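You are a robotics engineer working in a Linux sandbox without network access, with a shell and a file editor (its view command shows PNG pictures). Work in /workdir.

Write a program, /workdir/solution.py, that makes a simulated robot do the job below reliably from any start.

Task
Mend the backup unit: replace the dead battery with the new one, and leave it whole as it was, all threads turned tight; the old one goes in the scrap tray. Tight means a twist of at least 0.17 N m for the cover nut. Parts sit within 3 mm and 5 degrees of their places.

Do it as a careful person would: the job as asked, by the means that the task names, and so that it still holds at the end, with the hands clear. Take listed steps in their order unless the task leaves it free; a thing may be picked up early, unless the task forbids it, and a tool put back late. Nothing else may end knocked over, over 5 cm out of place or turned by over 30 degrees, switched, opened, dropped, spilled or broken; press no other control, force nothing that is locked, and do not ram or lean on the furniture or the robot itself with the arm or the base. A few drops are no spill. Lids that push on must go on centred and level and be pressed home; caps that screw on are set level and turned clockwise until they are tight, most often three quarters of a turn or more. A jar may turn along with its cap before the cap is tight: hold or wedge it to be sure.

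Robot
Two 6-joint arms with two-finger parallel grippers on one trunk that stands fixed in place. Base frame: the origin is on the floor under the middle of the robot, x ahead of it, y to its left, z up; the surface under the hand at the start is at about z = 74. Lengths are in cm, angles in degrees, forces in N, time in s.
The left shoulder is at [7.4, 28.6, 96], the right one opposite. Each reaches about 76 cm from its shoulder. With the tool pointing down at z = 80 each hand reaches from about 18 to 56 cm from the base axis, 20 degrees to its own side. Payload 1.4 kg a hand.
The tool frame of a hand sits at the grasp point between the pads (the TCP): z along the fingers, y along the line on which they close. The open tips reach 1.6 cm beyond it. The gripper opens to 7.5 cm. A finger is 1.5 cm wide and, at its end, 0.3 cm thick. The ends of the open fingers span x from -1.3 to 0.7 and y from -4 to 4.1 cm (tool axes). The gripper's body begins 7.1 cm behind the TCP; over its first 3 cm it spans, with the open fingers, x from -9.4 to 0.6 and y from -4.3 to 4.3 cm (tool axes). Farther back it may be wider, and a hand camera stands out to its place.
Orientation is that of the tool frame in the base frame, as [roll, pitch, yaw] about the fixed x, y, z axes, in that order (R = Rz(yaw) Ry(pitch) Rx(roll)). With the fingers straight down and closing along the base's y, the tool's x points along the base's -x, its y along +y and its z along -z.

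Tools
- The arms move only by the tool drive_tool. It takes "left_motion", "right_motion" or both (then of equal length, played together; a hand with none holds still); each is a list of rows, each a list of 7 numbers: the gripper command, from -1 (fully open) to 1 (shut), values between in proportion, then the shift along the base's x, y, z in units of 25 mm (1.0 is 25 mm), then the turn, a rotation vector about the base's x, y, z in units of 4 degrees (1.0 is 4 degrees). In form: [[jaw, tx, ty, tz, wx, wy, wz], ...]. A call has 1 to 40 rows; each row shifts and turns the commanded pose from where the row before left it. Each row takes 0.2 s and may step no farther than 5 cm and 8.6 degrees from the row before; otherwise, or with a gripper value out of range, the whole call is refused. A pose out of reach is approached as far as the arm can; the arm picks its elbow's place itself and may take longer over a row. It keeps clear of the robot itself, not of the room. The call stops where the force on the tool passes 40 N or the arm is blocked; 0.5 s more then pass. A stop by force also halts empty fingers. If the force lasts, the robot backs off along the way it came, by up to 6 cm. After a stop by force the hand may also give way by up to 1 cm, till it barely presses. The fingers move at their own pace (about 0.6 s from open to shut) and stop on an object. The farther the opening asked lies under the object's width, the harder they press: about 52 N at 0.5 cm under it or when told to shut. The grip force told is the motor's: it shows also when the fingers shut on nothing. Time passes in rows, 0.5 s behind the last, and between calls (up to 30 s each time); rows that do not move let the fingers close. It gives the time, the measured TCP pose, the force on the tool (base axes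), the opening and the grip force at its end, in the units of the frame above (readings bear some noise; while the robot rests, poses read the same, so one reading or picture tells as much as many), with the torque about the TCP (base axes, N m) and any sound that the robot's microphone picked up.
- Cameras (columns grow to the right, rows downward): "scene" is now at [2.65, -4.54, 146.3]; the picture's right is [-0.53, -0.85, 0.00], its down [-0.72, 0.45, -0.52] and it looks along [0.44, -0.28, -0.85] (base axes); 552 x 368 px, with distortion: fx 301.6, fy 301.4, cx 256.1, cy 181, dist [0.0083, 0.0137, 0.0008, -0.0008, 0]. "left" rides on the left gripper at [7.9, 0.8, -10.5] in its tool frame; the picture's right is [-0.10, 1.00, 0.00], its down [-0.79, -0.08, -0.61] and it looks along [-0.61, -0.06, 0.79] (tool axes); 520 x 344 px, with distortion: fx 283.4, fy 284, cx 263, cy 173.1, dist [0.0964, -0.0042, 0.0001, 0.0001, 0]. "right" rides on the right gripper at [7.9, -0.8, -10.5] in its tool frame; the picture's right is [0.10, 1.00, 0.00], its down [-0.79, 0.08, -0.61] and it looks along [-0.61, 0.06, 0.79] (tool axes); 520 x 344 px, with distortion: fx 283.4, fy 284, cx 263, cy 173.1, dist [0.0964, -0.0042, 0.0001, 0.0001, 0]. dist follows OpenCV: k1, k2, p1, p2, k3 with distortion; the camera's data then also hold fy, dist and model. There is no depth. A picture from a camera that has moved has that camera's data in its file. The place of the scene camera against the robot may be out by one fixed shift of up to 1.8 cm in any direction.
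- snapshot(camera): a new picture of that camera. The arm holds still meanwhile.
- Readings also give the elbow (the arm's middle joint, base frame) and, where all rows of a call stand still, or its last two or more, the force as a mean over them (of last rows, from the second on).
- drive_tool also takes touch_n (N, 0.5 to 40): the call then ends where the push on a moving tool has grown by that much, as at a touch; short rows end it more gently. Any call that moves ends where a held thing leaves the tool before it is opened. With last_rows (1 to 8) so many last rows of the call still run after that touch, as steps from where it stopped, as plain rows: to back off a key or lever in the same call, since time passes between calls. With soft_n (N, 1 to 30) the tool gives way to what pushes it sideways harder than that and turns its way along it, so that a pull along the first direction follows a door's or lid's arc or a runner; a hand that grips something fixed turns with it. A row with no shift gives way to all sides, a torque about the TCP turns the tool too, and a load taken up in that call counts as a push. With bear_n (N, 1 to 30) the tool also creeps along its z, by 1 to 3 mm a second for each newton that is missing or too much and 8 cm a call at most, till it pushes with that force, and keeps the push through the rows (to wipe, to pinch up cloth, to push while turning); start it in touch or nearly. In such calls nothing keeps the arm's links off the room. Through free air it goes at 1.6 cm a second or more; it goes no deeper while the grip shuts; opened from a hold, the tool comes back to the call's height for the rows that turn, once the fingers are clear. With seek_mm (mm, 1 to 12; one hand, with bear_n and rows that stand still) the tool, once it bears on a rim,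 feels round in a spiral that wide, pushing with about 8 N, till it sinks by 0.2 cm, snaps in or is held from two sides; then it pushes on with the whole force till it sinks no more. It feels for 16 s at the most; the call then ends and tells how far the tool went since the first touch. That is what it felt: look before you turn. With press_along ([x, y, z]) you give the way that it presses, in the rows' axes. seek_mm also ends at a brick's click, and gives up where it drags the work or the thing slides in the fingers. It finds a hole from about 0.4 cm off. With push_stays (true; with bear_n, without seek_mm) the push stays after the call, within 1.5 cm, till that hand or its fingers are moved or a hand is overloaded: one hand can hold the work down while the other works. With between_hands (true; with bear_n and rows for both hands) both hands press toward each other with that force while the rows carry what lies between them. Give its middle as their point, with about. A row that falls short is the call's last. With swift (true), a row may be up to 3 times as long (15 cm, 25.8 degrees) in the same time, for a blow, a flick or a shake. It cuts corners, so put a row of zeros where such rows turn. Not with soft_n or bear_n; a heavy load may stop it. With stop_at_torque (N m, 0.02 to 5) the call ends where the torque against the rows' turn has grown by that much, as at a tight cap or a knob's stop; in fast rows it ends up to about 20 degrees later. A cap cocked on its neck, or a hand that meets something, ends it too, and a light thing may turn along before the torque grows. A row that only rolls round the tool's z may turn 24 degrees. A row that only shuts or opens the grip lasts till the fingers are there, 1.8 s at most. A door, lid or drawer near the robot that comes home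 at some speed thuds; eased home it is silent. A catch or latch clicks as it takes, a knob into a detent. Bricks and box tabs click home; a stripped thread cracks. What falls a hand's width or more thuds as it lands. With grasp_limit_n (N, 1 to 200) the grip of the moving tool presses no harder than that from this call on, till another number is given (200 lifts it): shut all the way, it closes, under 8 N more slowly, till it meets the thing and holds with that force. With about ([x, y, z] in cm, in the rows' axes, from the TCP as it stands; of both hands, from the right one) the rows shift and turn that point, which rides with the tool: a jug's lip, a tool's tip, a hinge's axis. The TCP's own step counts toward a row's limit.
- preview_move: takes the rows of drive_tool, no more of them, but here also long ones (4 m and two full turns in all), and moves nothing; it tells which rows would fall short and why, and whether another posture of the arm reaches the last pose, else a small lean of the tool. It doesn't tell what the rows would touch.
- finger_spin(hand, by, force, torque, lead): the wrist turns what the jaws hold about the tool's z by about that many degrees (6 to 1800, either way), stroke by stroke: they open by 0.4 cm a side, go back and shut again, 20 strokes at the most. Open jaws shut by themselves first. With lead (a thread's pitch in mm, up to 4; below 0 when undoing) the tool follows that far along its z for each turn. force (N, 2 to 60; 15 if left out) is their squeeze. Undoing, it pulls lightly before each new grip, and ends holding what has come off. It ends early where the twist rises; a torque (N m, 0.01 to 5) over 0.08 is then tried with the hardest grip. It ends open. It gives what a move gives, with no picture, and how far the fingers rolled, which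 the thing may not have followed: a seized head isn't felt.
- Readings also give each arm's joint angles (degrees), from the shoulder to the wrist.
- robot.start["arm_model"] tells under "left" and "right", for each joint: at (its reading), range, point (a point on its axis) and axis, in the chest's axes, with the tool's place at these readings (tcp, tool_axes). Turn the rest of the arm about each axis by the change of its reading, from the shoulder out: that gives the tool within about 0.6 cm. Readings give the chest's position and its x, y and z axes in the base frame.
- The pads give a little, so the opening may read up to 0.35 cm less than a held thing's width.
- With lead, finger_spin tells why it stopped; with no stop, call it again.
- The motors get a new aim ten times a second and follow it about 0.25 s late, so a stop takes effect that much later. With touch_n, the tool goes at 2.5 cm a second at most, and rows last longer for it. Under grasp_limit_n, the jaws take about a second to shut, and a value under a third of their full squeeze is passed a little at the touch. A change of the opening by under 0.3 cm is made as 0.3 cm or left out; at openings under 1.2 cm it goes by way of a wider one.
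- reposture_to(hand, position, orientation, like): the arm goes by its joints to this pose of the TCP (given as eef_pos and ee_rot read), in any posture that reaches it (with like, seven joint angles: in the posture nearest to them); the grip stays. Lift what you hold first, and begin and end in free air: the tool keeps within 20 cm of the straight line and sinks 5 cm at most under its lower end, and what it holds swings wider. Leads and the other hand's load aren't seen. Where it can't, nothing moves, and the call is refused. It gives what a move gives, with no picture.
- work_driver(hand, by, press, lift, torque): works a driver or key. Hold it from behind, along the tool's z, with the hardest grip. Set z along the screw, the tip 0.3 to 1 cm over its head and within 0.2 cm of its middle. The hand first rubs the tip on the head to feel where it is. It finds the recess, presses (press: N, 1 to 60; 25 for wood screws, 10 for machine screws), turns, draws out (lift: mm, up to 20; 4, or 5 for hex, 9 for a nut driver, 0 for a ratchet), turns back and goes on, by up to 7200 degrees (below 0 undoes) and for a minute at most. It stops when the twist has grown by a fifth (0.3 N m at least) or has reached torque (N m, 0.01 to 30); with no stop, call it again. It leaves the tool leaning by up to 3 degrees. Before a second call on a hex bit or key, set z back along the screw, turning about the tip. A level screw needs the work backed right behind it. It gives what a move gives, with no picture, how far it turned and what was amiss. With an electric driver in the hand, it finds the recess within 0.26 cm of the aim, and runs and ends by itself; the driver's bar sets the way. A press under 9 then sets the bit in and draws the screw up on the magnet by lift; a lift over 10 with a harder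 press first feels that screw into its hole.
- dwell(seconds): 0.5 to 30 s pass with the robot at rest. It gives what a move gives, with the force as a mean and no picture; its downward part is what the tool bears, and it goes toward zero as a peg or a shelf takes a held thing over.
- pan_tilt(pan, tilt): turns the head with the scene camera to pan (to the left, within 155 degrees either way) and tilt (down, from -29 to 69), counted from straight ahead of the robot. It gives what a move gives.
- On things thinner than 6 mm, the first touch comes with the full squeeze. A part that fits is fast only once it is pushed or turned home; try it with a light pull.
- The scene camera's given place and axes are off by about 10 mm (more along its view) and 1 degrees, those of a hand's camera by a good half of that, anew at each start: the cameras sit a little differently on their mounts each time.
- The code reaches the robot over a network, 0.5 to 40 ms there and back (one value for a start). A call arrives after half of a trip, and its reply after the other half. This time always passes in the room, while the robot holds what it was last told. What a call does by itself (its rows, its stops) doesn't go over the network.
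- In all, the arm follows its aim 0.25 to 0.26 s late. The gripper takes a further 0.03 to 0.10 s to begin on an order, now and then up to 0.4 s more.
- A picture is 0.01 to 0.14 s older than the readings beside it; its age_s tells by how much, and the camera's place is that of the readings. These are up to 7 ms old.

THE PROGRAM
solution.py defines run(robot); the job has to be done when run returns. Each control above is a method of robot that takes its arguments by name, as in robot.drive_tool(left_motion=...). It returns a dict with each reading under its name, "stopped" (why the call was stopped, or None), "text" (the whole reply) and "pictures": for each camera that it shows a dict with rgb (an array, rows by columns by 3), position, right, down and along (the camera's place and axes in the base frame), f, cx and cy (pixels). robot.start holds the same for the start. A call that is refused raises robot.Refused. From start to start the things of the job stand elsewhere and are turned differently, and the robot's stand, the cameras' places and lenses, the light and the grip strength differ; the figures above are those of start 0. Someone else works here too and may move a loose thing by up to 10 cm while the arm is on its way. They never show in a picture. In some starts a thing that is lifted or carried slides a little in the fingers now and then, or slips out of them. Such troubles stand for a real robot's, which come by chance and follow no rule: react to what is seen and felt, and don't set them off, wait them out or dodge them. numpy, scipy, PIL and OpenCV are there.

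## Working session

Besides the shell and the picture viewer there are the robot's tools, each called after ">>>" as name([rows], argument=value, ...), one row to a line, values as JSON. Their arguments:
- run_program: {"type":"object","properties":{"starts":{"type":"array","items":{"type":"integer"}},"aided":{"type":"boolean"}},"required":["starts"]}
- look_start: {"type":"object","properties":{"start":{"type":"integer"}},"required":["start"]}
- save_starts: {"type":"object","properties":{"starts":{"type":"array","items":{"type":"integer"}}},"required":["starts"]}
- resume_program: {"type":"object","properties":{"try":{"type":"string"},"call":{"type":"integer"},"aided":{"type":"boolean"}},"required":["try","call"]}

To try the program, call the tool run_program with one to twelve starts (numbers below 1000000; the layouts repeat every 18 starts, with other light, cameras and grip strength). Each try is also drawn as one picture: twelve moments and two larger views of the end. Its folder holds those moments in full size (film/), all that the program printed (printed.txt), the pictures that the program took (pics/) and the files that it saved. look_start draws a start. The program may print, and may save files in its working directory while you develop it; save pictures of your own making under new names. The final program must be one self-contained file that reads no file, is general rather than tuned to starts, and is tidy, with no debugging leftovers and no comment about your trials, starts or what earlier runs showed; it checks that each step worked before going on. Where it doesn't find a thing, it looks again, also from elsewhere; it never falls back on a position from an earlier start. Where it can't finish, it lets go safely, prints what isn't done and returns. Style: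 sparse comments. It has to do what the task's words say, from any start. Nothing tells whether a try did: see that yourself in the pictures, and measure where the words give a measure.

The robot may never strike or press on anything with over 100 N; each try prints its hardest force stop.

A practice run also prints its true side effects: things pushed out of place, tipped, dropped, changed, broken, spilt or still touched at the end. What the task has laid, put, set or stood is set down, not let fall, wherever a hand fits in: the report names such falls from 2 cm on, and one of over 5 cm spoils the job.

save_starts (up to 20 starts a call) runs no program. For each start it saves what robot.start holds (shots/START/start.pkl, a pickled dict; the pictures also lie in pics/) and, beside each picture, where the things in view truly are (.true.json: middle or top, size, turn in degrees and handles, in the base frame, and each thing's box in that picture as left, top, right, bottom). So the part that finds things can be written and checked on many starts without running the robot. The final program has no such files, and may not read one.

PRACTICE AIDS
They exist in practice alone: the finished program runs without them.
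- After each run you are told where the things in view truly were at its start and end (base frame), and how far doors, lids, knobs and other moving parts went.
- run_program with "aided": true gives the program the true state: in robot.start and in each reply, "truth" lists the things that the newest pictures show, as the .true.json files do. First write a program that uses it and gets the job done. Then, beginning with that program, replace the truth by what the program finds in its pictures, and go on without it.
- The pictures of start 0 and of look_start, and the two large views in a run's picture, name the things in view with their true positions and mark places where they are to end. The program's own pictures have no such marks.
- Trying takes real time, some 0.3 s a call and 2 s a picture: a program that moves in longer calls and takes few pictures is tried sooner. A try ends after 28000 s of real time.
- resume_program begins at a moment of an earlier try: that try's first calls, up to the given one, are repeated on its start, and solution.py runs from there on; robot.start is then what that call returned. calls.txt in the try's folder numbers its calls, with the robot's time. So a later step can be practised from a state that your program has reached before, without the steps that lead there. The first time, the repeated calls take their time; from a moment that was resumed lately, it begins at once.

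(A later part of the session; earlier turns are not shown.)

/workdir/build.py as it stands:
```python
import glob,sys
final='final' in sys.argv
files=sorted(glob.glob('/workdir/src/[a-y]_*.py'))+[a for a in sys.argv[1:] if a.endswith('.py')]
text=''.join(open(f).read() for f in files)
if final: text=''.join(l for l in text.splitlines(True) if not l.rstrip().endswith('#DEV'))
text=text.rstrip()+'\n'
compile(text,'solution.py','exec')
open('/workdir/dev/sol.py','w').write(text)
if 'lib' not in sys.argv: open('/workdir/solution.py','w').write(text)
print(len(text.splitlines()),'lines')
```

```bash
cd /workdir && rm -rf tmp/src_076 && cp -r src tmp/src_076 && python build.py final && awk 'length>120' solution.py | wc -l; grep -c "DEV\|hooks" solution.py; grep -n "open(\|pickle\|import " solution.py; sed -n 1,420p solution.py
```

```text
2111 lines
0
0
2:import contextlib
3:import copy
4:import functools
5:import itertools
7:import cv2
8:import numpy as np
9:from scipy.optimize import least_squares
10:from scipy.spatial.transform import Rotation
"""Replaces the dead battery of the backup unit. Lengths in cm, angles in degrees, forces in N."""
import contextlib
import copy
import functools
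import itertools

import cv2
import numpy as np
from scipy.optimize import least_squares
from scipy.spatial.transform import Rotation

TABLE = 74.0
UP = np.array([0.0, 0.0, 1.0])
FLIP = np.diag([-1.0, 1.0, -1.0])


class Trouble(Exception):
    """A step did not work."""


class Stuck(Exception):
    """An arm keeps running into something; it is not safe to go on."""


class Elsewhere(Trouble):
    """A thing is not where it was thought to be."""

    def __init__(self, thing):
        super().__init__(f'the {thing.name} is not where it was')
        self.thing = thing


# ---------------------------------------------------------------- geometry

def rot(vector):
    return Rotation.from_rotvec(vector, degrees=True).as_matrix()


def rotvec(R):
    return Rotation.from_matrix(R).as_rotvec(degrees=True)


def about(axis, angle):
    angle = np.radians(angle)
    i, j = (axis + 1) % 3, (axis + 2) % 3
    R = np.zeros(np.shape(angle) + (3, 3))
    R[..., axis, axis] = 1
    R[..., i, i] = R[..., j, j] = np.cos(angle)
    R[..., j, i] = np.sin(angle)
    R[..., i, j] = -np.sin(angle)
    return R


def rx(angle):
    return about(0, angle)


def ry(angle):
    return about(1, angle)


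def rz(angle):
    return about(2, angle)


def down(yaw, lean=0.0):
    """Tool axes with the fingers down, leaning towards the direction yaw."""
    return rz(yaw) @ ry(-np.asarray(lean)) @ FLIP


def pose(R=np.eye(3), p=(0, 0, 0)):
    T = np.zeros(np.broadcast_shapes(np.shape(R)[:-2], np.shape(p)[:-1]) + (4, 4))
    T[..., :3, :3] = R
    T[..., :3, 3] = p
    T[..., 3, 3] = 1
    return T


def standing(x, y, yaw, z=TABLE):
    return pose(rz(yaw), np.stack(np.broadcast_arrays(x, y, z), -1))


def raised(T, height):
    return pose(p=height * UP) @ T


def inv(T):
    R = np.swapaxes(T[..., :3, :3], -1, -2)
    return pose(R, -(R @ T[..., :3, 3:])[..., 0])


def apply(T, points):
    points = np.asarray(points, float)
    shift = T[..., None, :3, 3] if points.ndim > 1 else T[..., :3, 3]
    return points @ np.swapaxes(T[..., :3, :3], -1, -2) + shift


def norm(v):
    return np.linalg.norm(v, axis=-1)


def unit(v):
    return v / np.maximum(norm(v), 1e-9)[..., None]


def bearing(v):
    return np.degrees(np.arctan2(v[..., 1], v[..., 0]))


def yaw_of(T):
    return bearing(T[..., :2, 0])


def levelled(T):
    return standing(T[0, 3], T[1, 3], yaw_of(T))


def gap(A, B):
    return np.r_[B[:3, 3] - A[:3, 3], rotvec(B[:3, :3] @ A[:3, :3].T)]


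def twist(x):
    return pose(rot(x[..., 3:6]), x[..., :3])


def untwist(T):
    return gap(np.eye(4), T)


def shifted(T, d):
    """The pose that lies the gap d from T."""
    return pose(rot(d[..., 3:]) @ T[:3, :3], T[:3, 3] + d[..., :3])


def between(A, B, step, turn):
    d = gap(A, B)
    n = int(max(norm(d[:3]) / step, norm(d[3:]) / turn)) + 1
    return shifted(A, np.arange(1, n + 1)[:, None] / n * d)


def combos(*axes):
    return [a.ravel() for a in np.meshgrid(*axes, indexing='ij')]


# ---------------------------------------------------------------- kinematics

# The first joint's range is cut short where the upper arm would come up against the trunk.
LIMITS = np.array([[-148, 68], [-88, 118], [22, 175], [-87, 87], [2, 178], [-118, 118]], float)
UPPER_ARM, FOREARM, WRIST_LINK = 26.4, np.array([24.5, 0, 6]), 7.4
WRIST_TO_TCP = np.array([4.4, 0, 16.63])


def shoulder(side):
    return np.array([6.0, 30.0 * side, 96.0])


def fk(side, q):
    q = np.moveaxis(np.asarray(q), -1, 0)
    R = rz(-side * q[0])
    p = shoulder(side) + R @ [2, 0, 0]
    for angle, link in ((q[1], UPPER_ARM * UP), (q[2] - 90, FOREARM), (q[3] - 90, -WRIST_LINK * UP)):
        R = R @ ry(angle)
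        p = p + R @ link
    R = R @ rx(side * (q[4] - 90)) @ rz(side * q[5]) @ FLIP
    return pose(R, p + R @ WRIST_TO_TCP)


def ik(side, T):
    """Joint angles for tool poses; the elbow comes out overstretched where they are out of reach."""
    x, y, z = np.moveaxis(T[..., :3, 3] - T[..., :3, :3] @ WRIST_TO_TCP - shoulder(side), -1, 0)
    heading = np.arctan2(y, x)
    M = rz(-np.degrees(heading)) @ T[..., :3, :3] @ FLIP
    pitch = np.arctan2(M[..., 0, 2], M[..., 2, 2])
    r = np.hypot(x, y) - 2 + WRIST_LINK * np.sin(pitch)
    z = z + WRIST_LINK * np.cos(pitch)
    a, b = UPPER_ARM, norm(FOREARM)
    c = (r * r + z * z - a * a - b * b) / (2 * a * b)
    bend = np.arccos(np.clip(c, -1, 1))
    q2 = np.arctan2(r, z) - np.arctan2(b * np.sin(bend), a + b * np.cos(bend))
    q3 = bend + np.arctan2(FOREARM[2], FOREARM[0]) - np.maximum(c - 1, 0)
    q5 = np.pi / 2 - side * np.arcsin(np.clip(M[..., 1, 2], -1, 1))
    q6 = side * np.arctan2(M[..., 1, 0], M[..., 1, 1])
    return np.degrees(np.stack([-side * heading, q2, q3, pitch + np.pi - q2 - q3, q5, q6], -1))


def slack(q):
    return np.minimum(q - LIMITS[:, 0], LIMITS[:, 1] - q).min(-1)


def jacobian(side, q, point=(0, 0, 0)):
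    T = fk(side, np.vstack([q, q + 1e-3 * np.eye(6)])) @ pose(p=point)
    return 1e3 * np.array([gap(T[0], U) for U in T[1:]]).T


def rising(side, q):
    """Joint angles that take the tool straight up from q, 2 cm at a time, with the wrist kept still."""
    path = [q]
    for _ in range(13):
        J = jacobian(side, path[-1])[:3, :3]
        step = np.linalg.solve(J.T @ J + 0.002 * np.eye(3), 2 * J[2])
        path.append(np.clip(path[-1] + [*step, 0, 0, 0], LIMITS[:, 0] + 2, LIMITS[:, 1] - 2))


def eased(rows):
    """Fractions of a way that takes so many rows at full speed, starting and ending gently."""
    k = np.arange(1, int(rows) + 4)
    speed = np.minimum(k, k[::-1]).clip(0, 3)
    return np.cumsum(speed) / speed.sum()


def paced(side, corners):
    """Rows along a chain of joint angles."""
    corners = np.array(corners)
    turns, shifts = np.abs(np.diff(corners, axis=0)).max(1), norm(np.diff(fk(side, corners)[:, :3, 3], axis=0))
    at = np.r_[0, np.cumsum(np.maximum(turns / 7, shifts / 3.5))]
    return np.transpose([np.interp(at[-1] * eased(at[-1]), at, q) for q in corners.T])


# ---------------------------------------------------------------- shapes and their outlines

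class Shape:
    """Coloured boxes and upright cylinders, with sample points along their edges."""

    def __init__(self, origin=(0, 0, 0), step=0.3):
        self.origin, self.step = np.array(origin, float), step
        self.boxes, self.cylinders = np.zeros((0, 9), 'f4'), np.zeros((0, 8), 'f4')
        self.edges = np.zeros((0, 11))  # point, direction, outward, rounding, weight

    def _edge(self, a, b, outward, rounding, weight, step):
        n = max(1, round(norm(b - a) / (step or self.step)))
        rows = [[*(a + u * (b - a)), *unit(b - a), *outward, rounding, weight] for u in (np.arange(n) + 0.5) / n]
        self.edges = np.vstack([self.edges, rows])

    def box(self, x, y, z, colour, rounding=0.0, weight=1.0, step=None):
        low, high = np.sort([x, y, z]).T - self.origin
        self.boxes = np.vstack([self.boxes, [*low, *high, *colour]]).astype('f4')
        thin = high - low < 0.05
        for k, si, sj in itertools.product(range(3), (-1, 1), (-1, 1)):
            i, j = (k + 1) % 3, (k + 2) % 3
            if not weight or thin[k] or (thin[i] and si < 0) or (thin[j] and sj < 0):
                continue
            outward = np.zeros(3)
            outward[i], outward[j] = si, sj
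            a = (low + high) / 2 + outward * ((high - low) / 2 - rounding)
            b = a.copy()
            a[k], b[k] = low[k] + rounding, high[k] - rounding
            self._edge(a, b, outward, rounding, weight, step)
        return self

    def cylinder(self, x, y, radius, z, colour, weight=1.0, step=None):
        low, high = np.array([[x, y, z[0]], [x, y, z[1]]]) - self.origin
        self.cylinders = np.vstack([self.cylinders, [*low[:2], radius, low[2], high[2], *colour]]).astype('f4')
        if weight:
            tall = z[1] - z[0] > 0.05
            spokes = rz(np.linspace(0, 360, max(10, int(6.3 * radius / (step or self.step))), False))
            for centre in (low, high) if tall else (high,):
                rows = [[*(centre + radius * R[:, 0]), *R[:, 1], *R[:, 0], 0, weight] for R in spokes]
                self.edges = np.vstack([self.edges, rows])
            for a, b in ((low, high), (high, low)) if tall else ():
                self._edge(a, b, np.zeros(3), radius, weight, step)
        return self

    def plus(self, other, shift):
        both = Shape()
        both.boxes = np.vstack([self.boxes, other.boxes + [*shift, *shift, 0, 0, 0]]).astype('f4')
        both.cylinders = np.vstack([self.cylinders,
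                                    other.cylinders + [*shift[:2], 0, shift[2], shift[2], 0, 0, 0]]).astype('f4')
        both.edges = np.vstack([self.edges, other.edges + [*shift, *np.zeros(8)]])
        return both

    def blocks(self):
        """The eight corners of a box round each piece."""
        bounds = [b[:6].reshape(2, 3).T for b in self.boxes]
        bounds += [[(x - r, x + r), (y - r, y + r), (z0, z1)] for x, y, r, z0, z1 in self.cylinders[:, :5]]
        return np.array([list(itertools.product(*b)) for b in bounds], float)

    def cast(self, eye, rays):
        """Depth, colour and face number of what each ray meets first."""
        rays, eye = np.where(np.abs(rays) < 1e-7, 1e-7, rays).astype('f4'), eye.astype('f4')
        B, C = self.boxes, self.cylinders
        ends = [((B[:, i] - eye[i]) / rays[:, i, None], (B[:, 3 + i] - eye[i]) / rays[:, i, None]) for i in range(3)]
        near = np.array([np.minimum(*e) for e in ends])
        box_in, box_out = near.max(0), np.min([np.maximum(*e) for e in ends], 0)
        dx, dy = eye[0] - C[:, 0], eye[1] - C[:, 1]
        a, b = (rays[:, :2] ** 2).sum(1)[:, None], rays[:, :1] * dx + rays[:, 1:2] * dy
        root = np.sqrt(np.maximum(b * b - a * (dx * dx + dy * dy - C[:, 2] ** 2), 0))
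        z0, z1 = (C[:, 3] - eye[2]) / rays[:, 2:], (C[:, 4] - eye[2]) / rays[:, 2:]
        wall, cap = (-b - root) / a, np.minimum(z0, z1)
        enter = np.hstack([box_in, np.maximum(wall, cap)])
        leave = np.hstack([box_out, np.minimum((root - b) / a, np.maximum(z0, z1))])
        enter[(enter >= leave) | (enter < 0)] = np.inf
        rows, first = np.arange(len(rays)), enter.argmin(1)
        depth = enter[rows, first]
        axis = np.hstack([(near[1] == box_in) + 2 * (near[2] == box_in), 2 * (cap > wall)])[rows, first].clip(0, 2)
        colour = np.vstack([B[:, 6:], C[:, 5:]])[first] * np.where(axis == 2, 1, 0.7)[:, None]
        colour[np.isinf(depth)] = np.nan
        return depth, colour, np.where(np.isinf(depth), -1, 3 * first + axis)


def cast(scene, rays):
    """Casts rays from the origin on a list of (shape, pose); faces of the first shape are under 3000."""
    depth, colour, face = np.full(len(rays), 1e4), np.full((len(rays), 3), np.nan), np.full(len(rays), -1)
    for i, (shape, T) in enumerate(scene):
        d, c, f = shape.cast(inv(T)[:3, 3], rays @ T[:3, :3])
        m = d < depth
        depth[m], colour[m], face[m] = d[m], c[m], f[m] + 3000 * i
    return depth, colour, face


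def sample(image, uv):
    uv = uv.astype('f4')
    return cv2.remap(image, uv[..., 0], uv[..., 1], cv2.INTER_LINEAR, borderMode=cv2.BORDER_REPLICATE)


class Outline:
    """Edge points of a shape, with their direction, outward normal and the colour step across them."""

    def __init__(self, points, along, outward, step, weight):
        self.points, self.along, self.outward, self.step, self.weight = points, along, outward, step, weight
        self.known = np.abs(step).sum(1) > 0


class Match:
    def __init__(self, T, fit, count):
        self.T, self.fit, self.count = T, fit, count


class View:
    """A picture and the pose of its camera. Public methods take poses in the base frame."""

    def __init__(self, picture):
        self.picture = picture
        self.camera = pose(np.array([picture['right'], picture['down'], picture['along']]).T, picture['position'])
        rgb = picture['rgb'].astype('f4')
        self.smooth, self.log = cv2.GaussianBlur(rgb, (0, 0), 0.7), np.log(rgb + 15)
        self.hidden = np.zeros(rgb.shape[:2], bool)

    def project(self, P):
        p = self.picture
        z = np.maximum(P[..., 2], 1e-3)
        x, y = np.clip(P[..., 0] / z, -2, 2), np.clip(P[..., 1] / z, -2, 2)
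        k1, k2, p1, p2, k3 = p['dist']
        r = np.minimum(x * x + y * y, 4)
        g = 1 + r * (k1 + r * (k2 + r * k3))
        return np.stack([(x * g + 2 * p1 * x * y + p2 * (r + 2 * x * x)) * p['f'] + p['cx'],
                         (y * g + p1 * (r + 2 * y * y) + 2 * p2 * x * y) * p['fy'] + p['cy']], -1)

    def shows(self, uv):
        rows, columns = self.hidden.shape
        u, v = np.moveaxis(np.round(uv).astype(int), -1, 0)
        inside = (u > 3) & (u < columns - 4) & (v > 3) & (v < rows - 4)
        return inside & ~self.hidden[v.clip(0, rows - 1), u.clip(0, columns - 1)]

    def _outline(self, scene, frame):
        shape, T = scene[0]
        E, R = shape.edges, T[:3, :3]
        P, along, outward = apply(T, E[:, :3]), E[:, 3:6] @ R.T, E[:, 6:9] @ R.T
        N = unit(np.cross(P, along))
        facing = (N * outward).sum(1)
        N[facing < 0] *= -1
        corner, rim = np.abs(E[:, 6:9]).sum(1) > 1.9, np.abs(facing) >= 0.999
        P = P + np.where((corner & ~rim)[:, None], unit(outward), N) * E[:, 9:10]
        seen = (P[:, 2] > 2) & self.shows(self.project(P)) & (np.abs((unit(P) * along).sum(1)) < 0.97)
        P, N, E, blunt = P[seen], N[seen], E[seen], (corner & rim)[seen]
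        distance = norm(P)
        offset = N * (0.7 * distance / self.picture['f'] + 0.45 * E[:, 9] * blunt)[:, None]
        (d0, c0, f0), (d1, c1, f1) = cast(scene, unit(P - offset)), cast(scene, unit(P + offset))
        room = 0.25 + E[:, 9] + 0.008 * distance
        own = np.where(d0 < d1, f0, f1) < 3000
        keep = (f0 != f1) & (np.abs(np.minimum(d0, d1) - distance) < room)
        keep &= own | (np.abs(np.maximum(d0, d1) - distance) < room)
        keep &= (f0 % 3 != f1 % 3) | (np.abs(d0 - d1) > 0.3) | (c0 != c1).any(1)
        step = c1 - c0
        for inner, outer, sign in ((c0, c1, 1), (c1, c0, -1)):
            hue, open_air = inner - inner.mean(1, keepdims=True), np.isnan(outer[:, 0])
            step[open_air & (inner.max(1) < 90)] = 60 * sign
            vivid = open_air & (hue.max(1) > 40)
            step[vivid] = -sign * hue[vivid]
        step = np.nan_to_num(step)
        faint = norm(step) < 25
        step[faint] = 0
        weight = E[:, 10] * np.where(faint, 0.4, 1)
        along, R = E[keep, 3:6] @ R.T, frame[:3, :3]
        return Outline(apply(inv(frame), P[keep]), along @ R, N[keep] @ R, unit(step[keep]), weight[keep])

    def _normals(self, outline, T):
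        uv = self.project(apply(T, outline.points))
        t = unit(self.project(apply(T, outline.points + 0.02 * outline.along)) - uv)
        n = np.c_[-t[:, 1], t[:, 0]]
        out = self.project(apply(T, outline.points + 0.02 * outline.outward)) - uv
        return uv, n * np.sign((out * n).sum(1))[:, None]

    def _edges(self, outline, T, reach):
        """The picture's edge next to each outline point, its normal and how sure it is."""
        uv, n = self._normals(outline, T)
        s = np.arange(-reach - 0.5, reach + 0.75, 0.5)
        across = uv[:, None] + s[None, :, None] * n[:, None]
        values = sum(sample(self.smooth, across + k * (n[:, None, ::-1] * [1, -1])) for k in (-1, 0, 1)) / 3
        g, s = values[:, 2:] - values[:, :-2], s[1:-1]
        g = np.where(outline.known[:, None], (g * outline.step[:, None]).sum(2), norm(g))
        peak = np.pad((g[:, 1:-1] >= g[:, :-2]) & (g[:, 1:-1] > g[:, 2:]), ((0, 0), (1, 1)))
        score = peak * np.sqrt(np.maximum(g, 0)) * np.exp(-(s / reach) ** 2)
        rows, j = np.arange(len(g)), score.argmax(1).clip(1, len(s) - 2)
        a, b, c = g[rows, j - 1], g[rows, j], g[rows, j + 1]
        at = s[j] + 0.5 * np.clip((a - c) / np.minimum(2 * (a - 2 * b + c), -1e-6), -1, 1)
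        return uv + at[:, None] * n, n, outline.weight * (score.max(1) > 0) * np.clip((b - 2) / 10, 0, 1)

    def _gradients(self, outline, T, n):
        """How far each outline point moves along n in the picture for a small twist of T."""
        P = apply(T, outline.points)
        uv = self.project(P)
        G = np.stack([((self.project(P + 1e-3 * e) - uv) * n).sum(1) * 1e3 for e in T[:3, :3].T], 1)
        return uv, np.c_[G, np.radians(np.cross(outline.points, G))]

    def _scores(self, outline, Ts, width):
        """How well each of the poses Ts puts the outline on colour steps of the expected kind."""
        image = cv2.GaussianBlur(np.sqrt(self.smooth + 10), (0, 0), width / 2)
        k = np.linspace(0, len(outline.points) - 1, min(160, len(outline.points))).astype(int)
        n, uv = self._normals(outline, Ts[0])[1][k], self.project(apply(Ts, outline.points[k]))
```

```bash
cd /workdir && sed -n 1270,1640p solution.py
```

```text
        chains = list({(*np.round(c[2][:2, 3] / 1.2), round(yaw_of(c[2]) / 6)): c for c in longer}.values())
        costs, places = np.array([chain[0] for chain in chains]), np.array([chain[2] for chain in chains])
        farther = pose(p=unit(places[:, :3, 3] * [1, 1, 0])) @ places
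        ease = np.minimum(*(terrain.ease(arms, battery.upper_grips(), T) for T in (places, farther)))
        order = np.argsort(costs - ease.clip(None, 10))
        if ease[order[0]] > 3:
            return chains[order[0]][1]
        chains = [chains[i] for i in order[:16]]
    raise Trouble(f'the {battery.name} is out of reach')


class Stroke:
    """How an arm works a nut: its grip, and the tool's yaws at either end of a stroke and where it has most room."""

    def __init__(self, arm, grip, low, high, best):
        self.arm, self.grip, self.low, self.high, self.best = arm, grip, low, high, best
        self.axis = None

    def at(self, yaw):
        return self.axis @ pose(rz(yaw)) @ self.grip.T

    def yaw(self):
        return self.low + (yaw_of(inv(self.axis) @ self.arm.T @ inv(self.grip.T)) - self.low + 60) % 360 - 60

    def turn(self, end, step, **options):
        """Turns the tool about the nut's axis to the yaw `end`."""
        start = self.yaw()
        yaws = start + (end - start) * eased(abs(end - start) / step)
        return self.arm.follow(self.arm.ik(self.at(yaws)), swift=True, **options)

    def let_go(self):
        self.arm.relax()
        self.arm.grip(self.grip.opening)


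def plan_stroke(ways, terrain, nut, seat):
    found, yaws = [], np.arange(-360, 360, 5)
    for arm, grip in ways:
        T = seat @ pose(rz(yaws)) @ grip.T
        room = np.minimum(arm.room(T), arm.room(raised(T, 2)))
        free = np.isfinite(terrain.effort(arm, T, grip.opening, nut.lift, 0)) & (room > 7)
        for bend in (62, 52, 44, 36):
            good = free & (arm.ik(raised(T, 1))[:, 2] > bend)
            run = max((r[good[r]] for r in np.split(np.arange(len(yaws)), np.flatnonzero(~good))), key=len)
            if len(run) > 8:
                trim = max(0, len(run) - 43) // 2
                run = run[trim:len(run) - trim]
                low, high, best = yaws[[run[0], run[-1], run[3 + room[run[3:]].argmax()]]]
                cost = 600 / (high - low) + abs(grip.lean - 15) / 20 + (62 - bend) / 8
                found.append((cost, Stroke(arm, grip, low, high, best)))
    if not found:
        raise Trouble(f'no arm can turn the {nut.name}')
    return min(found, key=lambda f: f[0])[1]


# ---------------------------------------------------------------- moving about the bench and looking

HOME = np.array([-55.0, -5, 92, 75, 90, 0])


def sits(offset):
    """Whether a part that is so far off its seat counts as sitting in it."""
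    return norm(offset[:2]) < 0.4 and offset[2] < 0.25 and norm(offset[3:5]) < 3.5 and abs(offset[5]) < 10


def pierced(T, placed):
    """Whether other things would run through a battery with the pose T."""
    points = np.vstack([apply(inv(T) @ U, shape.edges[:, :3]) for shape, U in placed])
    return (np.abs(points - [0, 0, 2.6]) < [3.9, 1.2, 1.7]).all(1).sum() > 5


class Bench:
    """What is known of the things, and how the arms move among them and look at them."""

    def __init__(self, robot):
        self.link = Link(robot)
        self.arms = [Arm(self.link, name) for name in ('left', 'right')]
        self.case, self.tray = Thing('backup unit', CASE), Thing('scrap tray', TRAY)
        self.nuts = [make_nut(f'{side} nut', stud) for side, stud in zip(('left', 'right'), STUDS)]
        self.cover, self.bar, self.bridge = make_cover(), make_bar(), make_bridge()
        self.dead, self.new = make_battery('dead battery', DEAD), make_battery('new battery', NEW)
        for part in (*self.nuts, self.cover, self.bar, self.bridge, self.dead):
            part.inside = True
        self.things = [self.case, self.tray, *self.nuts, self.cover, self.bar, self.bridge, self.dead, self.new]
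        self.bare, self.clutter = heights([]) > 0, heights([])
        self.head_error = np.zeros(3)

    def lying(self, *without):
        without += tuple(arm.load for arm in self.arms)
        return [thing for thing in self.things if thing.T is not None and thing not in without]

    def placed(self, *without):
        return [(thing.shape, thing.T) for thing in self.lying(*without)]

    def terrain(self, *without, claims=(), berth=BERTH):
        return Terrain(self.bare, self.clutter, self.placed(*without), claims, berth)

    def obstacles(self):
        return grown(np.maximum(heights(self.placed()), self.clutter), 2)

    def note(self, thing, T):
        """Takes a measured pose as the thing's, set level on what carries it."""
        if thing.shape is NUT and not thing.inside:
            T = pose(rz(bearing(T[:3, 3])), T[:3, 3])
        if thing is self.bar and T[:2, 0] @ thing.T[:2, 0] < 0:  # it looks the same both ways
            T = T @ pose(rz(180))
        if thing.astray:
            off_seat, off_table = untwist(inv(self.case.T @ thing.seat) @ T), T @ inv(thing.rest)
            thing.inside = norm(off_seat[:2]) < 0.5 and (thing.shape is NUT or sits(off_seat))
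            thing.astray = not thing.inside and (off_table[2, 3] > TABLE + 0.9 or off_table[2, 2] < 0.99)
            T = self.case.T @ thing.seat if thing.inside else T
        if thing is self.case or thing.inside:
            U = T @ inv(thing.seat)
            self.case.T = standing(*apply(U, [0, 0, 6])[:2], yaw_of(U))
            for part in self.things:
                if part.inside:
                    part.T = self.case.T @ part.seat
        elif thing.astray:
            thing.T = T
        else:
            thing.T = raised(levelled(T @ inv(thing.rest)), 0.4 * (thing is self.dead)) @ thing.rest

    def shape_of(self, thing):
        """The thing's shape; for the unit, with what can be seen of the parts in it."""
        if thing is not self.case:
            return thing.shape
        shape = SHELL if self.cover.inside else CASE
        for part in self.nuts if self.cover.inside else self.things:
            if part.inside:
                shape = shape.plus(part.shape, part.seat[:3, 3])
        return shape

    def travel(self, arm, q):
        """Goes up as far as needed, across and down to the joint angles q."""
        layer, points, u = self.obstacles(), arm.points(), np.linspace(0, 1, 30)[:, None]
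        for _ in range(3):
            out, back = rising(arm.side, arm.q), rising(arm.side, q)
            for i, j in sorted(itertools.product(range(len(out)), repeat=2), key=lambda k: k[0] + k[1] + 0.1 * max(k)):
                if clearance(layer, arm.fk(out[i] + u * (back[j] - out[i])), points).min() > 2.5:
                    break
            else:
                raise Trouble(f'the {arm.name} arm has no free way')
            arrived = arm.follow(paced(arm.side, [*out[:i + 1], *back[j::-1]]))
            self.check_load(arm)
            if arrived:
                return
        raise Trouble(f'the {arm.name} arm is held up')

    def check_load(self, arm):
        """Raises if the load has left the fingers."""
        thing = arm.load
        if thing and arm.width < 0.5:
            thing.T, thing.astray = levelled(arm.T @ inv(arm.hold.T)), True
            arm.load, arm.weight = None, 0.0
            arm.relax()
            arm.grip(7.5)
            raise Elsewhere(thing)

    def withdraw(self, *arms):
        for arm in arms:
            if np.abs(arm.q - HOME).max() > 8:
                self.travel(arm, HOME)

    def swing(self, arm, T):
        if arm.room(T) < 1:
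            raise Trouble(f'the {arm.name} arm does not reach')
        self.withdraw(*(other for other in self.arms if other is not arm))
        self.travel(arm, arm.ik(T))

    def try_swing(self, arm, T):
        try:
            self.swing(arm, T)
        except Elsewhere:
            raise
        except Trouble:
            return False
        return True

    def viewpoints(self, arm, point, distance, count, most_lean=50):
        """Tool poses, as unlike as may be, from which the hand's camera shows the point."""
        yaw, lean, d = combos(range(-180, 180, 15), range(-20, most_lean + 1, 10), distance + np.arange(0, 30, 3))
        R = down(yaw, lean)
        T = pose(R, point - d[:, None] * (R @ [-0.25, 0, 0.97]))
        q = arm.ik(T) - arm.offset
        good = (slack(q) > 10) & (q[:, 0] < 50) & (q[:, 0] > -110) & (norm(T[:, :2, 3] - shoulder(arm.side)[:2]) > 18)
        good[good] = clearance(self.obstacles(), T[good], arm.points()) > 4
        if not good.any():
            return []
        good &= d <= d[good].min() + 7
        T, q = T[good], q[good] * [1, 1, 1, 1, 1, 0.6]
        chosen = [np.argmin(d[good] + np.abs(lean[good] - 10) / 5 + np.abs(q[:, 4:] - [90, 0]).sum(1) / 8)]
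        while len(chosen) < min(count, len(q)):
            chosen.append(norm(q[:, None] - q[chosen]).min(1).argmax())
        return list(T[chosen])

    def nearest(self, point):
        """The arms, the free ones and the nearer first."""
        return sorted(self.arms, key=lambda arm: (arm.load is not None, norm(point[:2] - shoulder(arm.side)[:2])))

    def glance(self, pan=None):
        """A picture of the scene camera, with the arms in it marked."""
        if pan is not None:
            self.link.call('pan_tilt', pan=float(pan), tilt=55.0)
        view = View(self.link.call('snapshot', camera='scene')['pictures']['scene'])
        view.camera[:3, 3] -= self.head_error
        view.hide(solid for arm in self.arms for solid in arm.links())
        return view

    def loads(self):
        return [(arm.load.shape, arm.T @ inv(arm.hold.T)) for arm in self.arms if arm.load]

    def see(self, thing, view):
        """Measures a thing near its known pose. Gives the pose as the arm that looks must take it."""
        if thing.inside:
            return self.see(self.case, view) @ thing.seat
        shape, others = self.shape_of(thing), self.loads()
        others += [(t.shape, t.T) for t in self.lying(thing) if not (t.inside and thing is self.case)]
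        frame = pose(p=apply(thing.T, shape.blocks().mean((0, 1))))
        level, found = [(0.4, 0.4, 0.2, 0.6, 0.6, 1.5), (1.5, 1.5, 0.45, 1, 1, 5)], []
        for spread in [(1, 1, 1, 6, 6, 6)] if thing.astray else level:
            match = view.track(shape, thing.T, spread, others, frame)
            likeness = view.likeness(shape, match.T, others)
            if match.fit > 0.42 and match.count > 25 and likeness > (0.2 if match.fit > 0.65 else 0.4):
                found.append(match)
                if match.fit > 0.6:
                    break
        if not found:
            raise Elsewhere(thing)
        T = max(found, key=lambda match: match.fit).T
        self.note(thing, T)
        return T

    def confirm(self, thing, near):
        """Raises unless the head's picture or, if that shows too little, the near one bears out the thing's pose."""
        others = self.placed(thing) + self.loads()
        for view in (self.glance(bearing(thing.T[:3, 3])), near):
            match = view.track(thing.shape, thing.T, (0.6, 0.6, 0.3, 0.6, 0.6, 1.5), others)
            if match.count > 60:
                break
        if norm(gap(thing.T, match.T)[:2]) > 1.8 or view.likeness(thing.shape, match.T, others) < 0.45:
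            raise Elsewhere(thing)

    def spot(self, thing, view, centre, radius):
        """Searches a picture for a thing that lies on the table."""
        avoid = [t.T[:3, 3] for t in self.lying(thing, self.tray) if not t.inside]
        under = [(TRAY, self.tray.T)] if thing is self.dead else []
        T, score = view.search(self.shape_of(thing), centre, radius, thing.rest, avoid, under, (0.5, 1, 1))
        thing.hunch = [T[:3, 3]] if score > 0.3 else []
        if score > 0.5:
            self.note(thing, T)
        return score > 0.5

    def spot_fallen(self, thing, views):
        """Searches pictures for a thing that may lie anyhow; takes the pose that they all bear out best."""
        def support(T):
            matches = [view.track(thing.shape, T, (0.4, 0.4, 0.4, 3, 3, 3), others) for view in views]
            return np.mean([m.fit * view.likeness(thing.shape, m.T, others, True) for view, m in zip(views, matches)])

        others, over_seat = self.placed(thing), raised(self.case.T @ thing.seat, 1)
        avoid = [nut.T[:3, 3] for nut in self.nuts if nut is not thing and thing.shape is NUT]
        rests, jammed = [thing.rest, *(pose(p=height * UP) for height in (2, 4.3, 6.6, 8.9))], [over_seat]
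        battery = thing in (self.dead, self.new)
        if battery:
            rests += [raised(rolled(roll), height) for roll in (-90, 90, 180) for height in (0, 3)]
            jammed += [raised(over_seat, -0.7) @ rolled(roll) for roll in (-45, 45)]
        poses = [view.track(thing.shape, T, (1, 1, 1, 8, 8, 8), others, T @ pose(p=2 * UP)).T
                 for view in views for T in jammed]
        poses += [view.search(thing.shape, thing.T[:3, 3], 18, rest, avoid, others, (1, 8, 8))[0]
                  for view in views for rest in rests]
        poses = [T for T in poses if T is not None and not (battery and pierced(T, others))]
        score, T = max(((support(T), T) for T in poses), key=lambda f: f[0], default=(0, None))
        if score > 0.12:
            self.note(thing, T)
        return score > 0.12

    def inspect(self, thing, *arms):
        """Goes to measure a thing from near by, and from other sides if need be."""
        looked = False
        for arm in arms or self.nearest(thing.T[:3, 3]):
            for T in self.viewpoints(arm, thing.T[:3, 3] + 3 * UP, 12, 4):
                if self.try_swing(arm, T):
                    looked = True
                    with contextlib.suppress(Elsewhere):
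                        return self.see(thing, arm.look())
            if looked:
                break
        raise Elsewhere(thing) if looked or arms else Trouble(f'no hand can look at the {thing.name}')

    def views(self, centre, count):
        """Goes to look at a place from the hands, steeply first."""
        poses = [(arm, T) for most_lean in (20, 50) for arm in self.nearest(centre)
                 for T in self.viewpoints(arm, np.r_[centre[:2], TABLE], 22, 3, most_lean)]
        for arm, T in poses[:count]:
            if self.try_swing(arm, T):
                yield arm.look()

    def find(self, thing, centres, radius):
        """Searches round the centres, from the head and then from the hands."""
        if thing.astray and self.spot_fallen(thing, list(self.views(centres[0], 3))):
            return
        if thing.shape is not NUT:
            self.withdraw(*self.arms)
            if self.spot(thing, self.glance(bearing(centres[0])), centres[0], radius):
                return
        for count, centre in itertools.product((1, 7), centres):
            if any(self.spot(thing, view, centre, radius) for view in self.views(centre, count)):
                return
        raise Trouble(f'the {thing.name} is not found')

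    def recover(self, trouble):
        if isinstance(trouble, Elsewhere):
            self.find(trouble.thing, [trouble.thing.T[:3, 3]], 15)

    def persist(self, action, *arguments):
        """Does something, trying again after a setback and looking for what has been moved."""
        for tries_left in range(5, -1, -1):
            try:
                return action(*arguments)
            except Trouble as trouble:
                if not tries_left:
                    raise
                self.recover(trouble)

    def calibrate(self, arm, first):
        """Finds the errors of the arm's joint readings from pictures of the closed unit."""
        middle, pivot, seen = pose(p=COVER_TOP * UP), pose(p=shoulder(arm.side)), []
        known = np.r_[self.case.T[:2, 3], yaw_of(self.case.T)]
        spread = [0.7, 0.7, 0.7, 4, 3, 3, 3, 3, 3, 0.6, 0.6, 0.3, *[10 if first else 0.02] * 3]

        def base(x):
            return pivot @ twist(x[6:12]) @ inv(pivot)

        def misfit(x):
            """x holds the errors of the joints, of the shoulder's pose and of the unit's place."""
            q, units = map(np.array, zip(*seen))
            hands = base(x) @ fk(arm.side, q + x[:6])
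            misses = [untwist(T) for T in inv(standing(*known + x[12:]) @ middle) @ hands @ units @ middle]
            misses = (misses / np.repeat([0.12, 0.3], 3)).ravel()
            # The errors turn the hand by degrees, but shift the fingertips little.
            tips = (hands - fk(arm.side, q))[:, :3, 3].mean(0)
            return np.r_[misses / (1 + misses ** 2 / 4) ** 0.25, tips / 0.3, x / spread]

        for T in self.viewpoints(arm, apply(self.case.T, COVER_TOP * UP), 7, 9):
            if not self.try_swing(arm, T):
                continue
            view = arm.look()
            doubt = (0.6, 0.6, 0.3, 1, 1, 1.5) if seen else (1.5, 1.5, 0.4, 3, 3, 3)
            match = view.track(CLOSED, self.case.T, doubt, frame=pose(p=arm.T[:3, 3]))
            if match.fit > 0.7:
                seen.append((arm.raw + arm.play, inv(arm.T) @ view.track(CLOSED, match.T, (0.3, 0.3, 0.3, 2, 2, 2)).T))
                x = least_squares(misfit, np.zeros(15)).x
                arm.offset, arm.base = x[:6], base(x)
                if first:
                    self.note(self.case, standing(*known + x[12:]))
            if len(seen) == (7 if first else 5):
                break
        if first and len(seen) < 3:
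            raise Elsewhere(self.case)

    def survey(self):
        pan = self.link.robot.start['head pan, tilt'][0]
        before = self.glance(pan)
        for arm in self.arms:
            arm.find_mount()
            arm.restart()
            self.travel(arm, HOME)
            arm.find_mount()
            arm.grip(7.5)
        view = self.glance().filled(before)
        ahead = rz(pan) @ [55, 0, 0]
        if not self.spot(self.case, view, ahead, 40):
```

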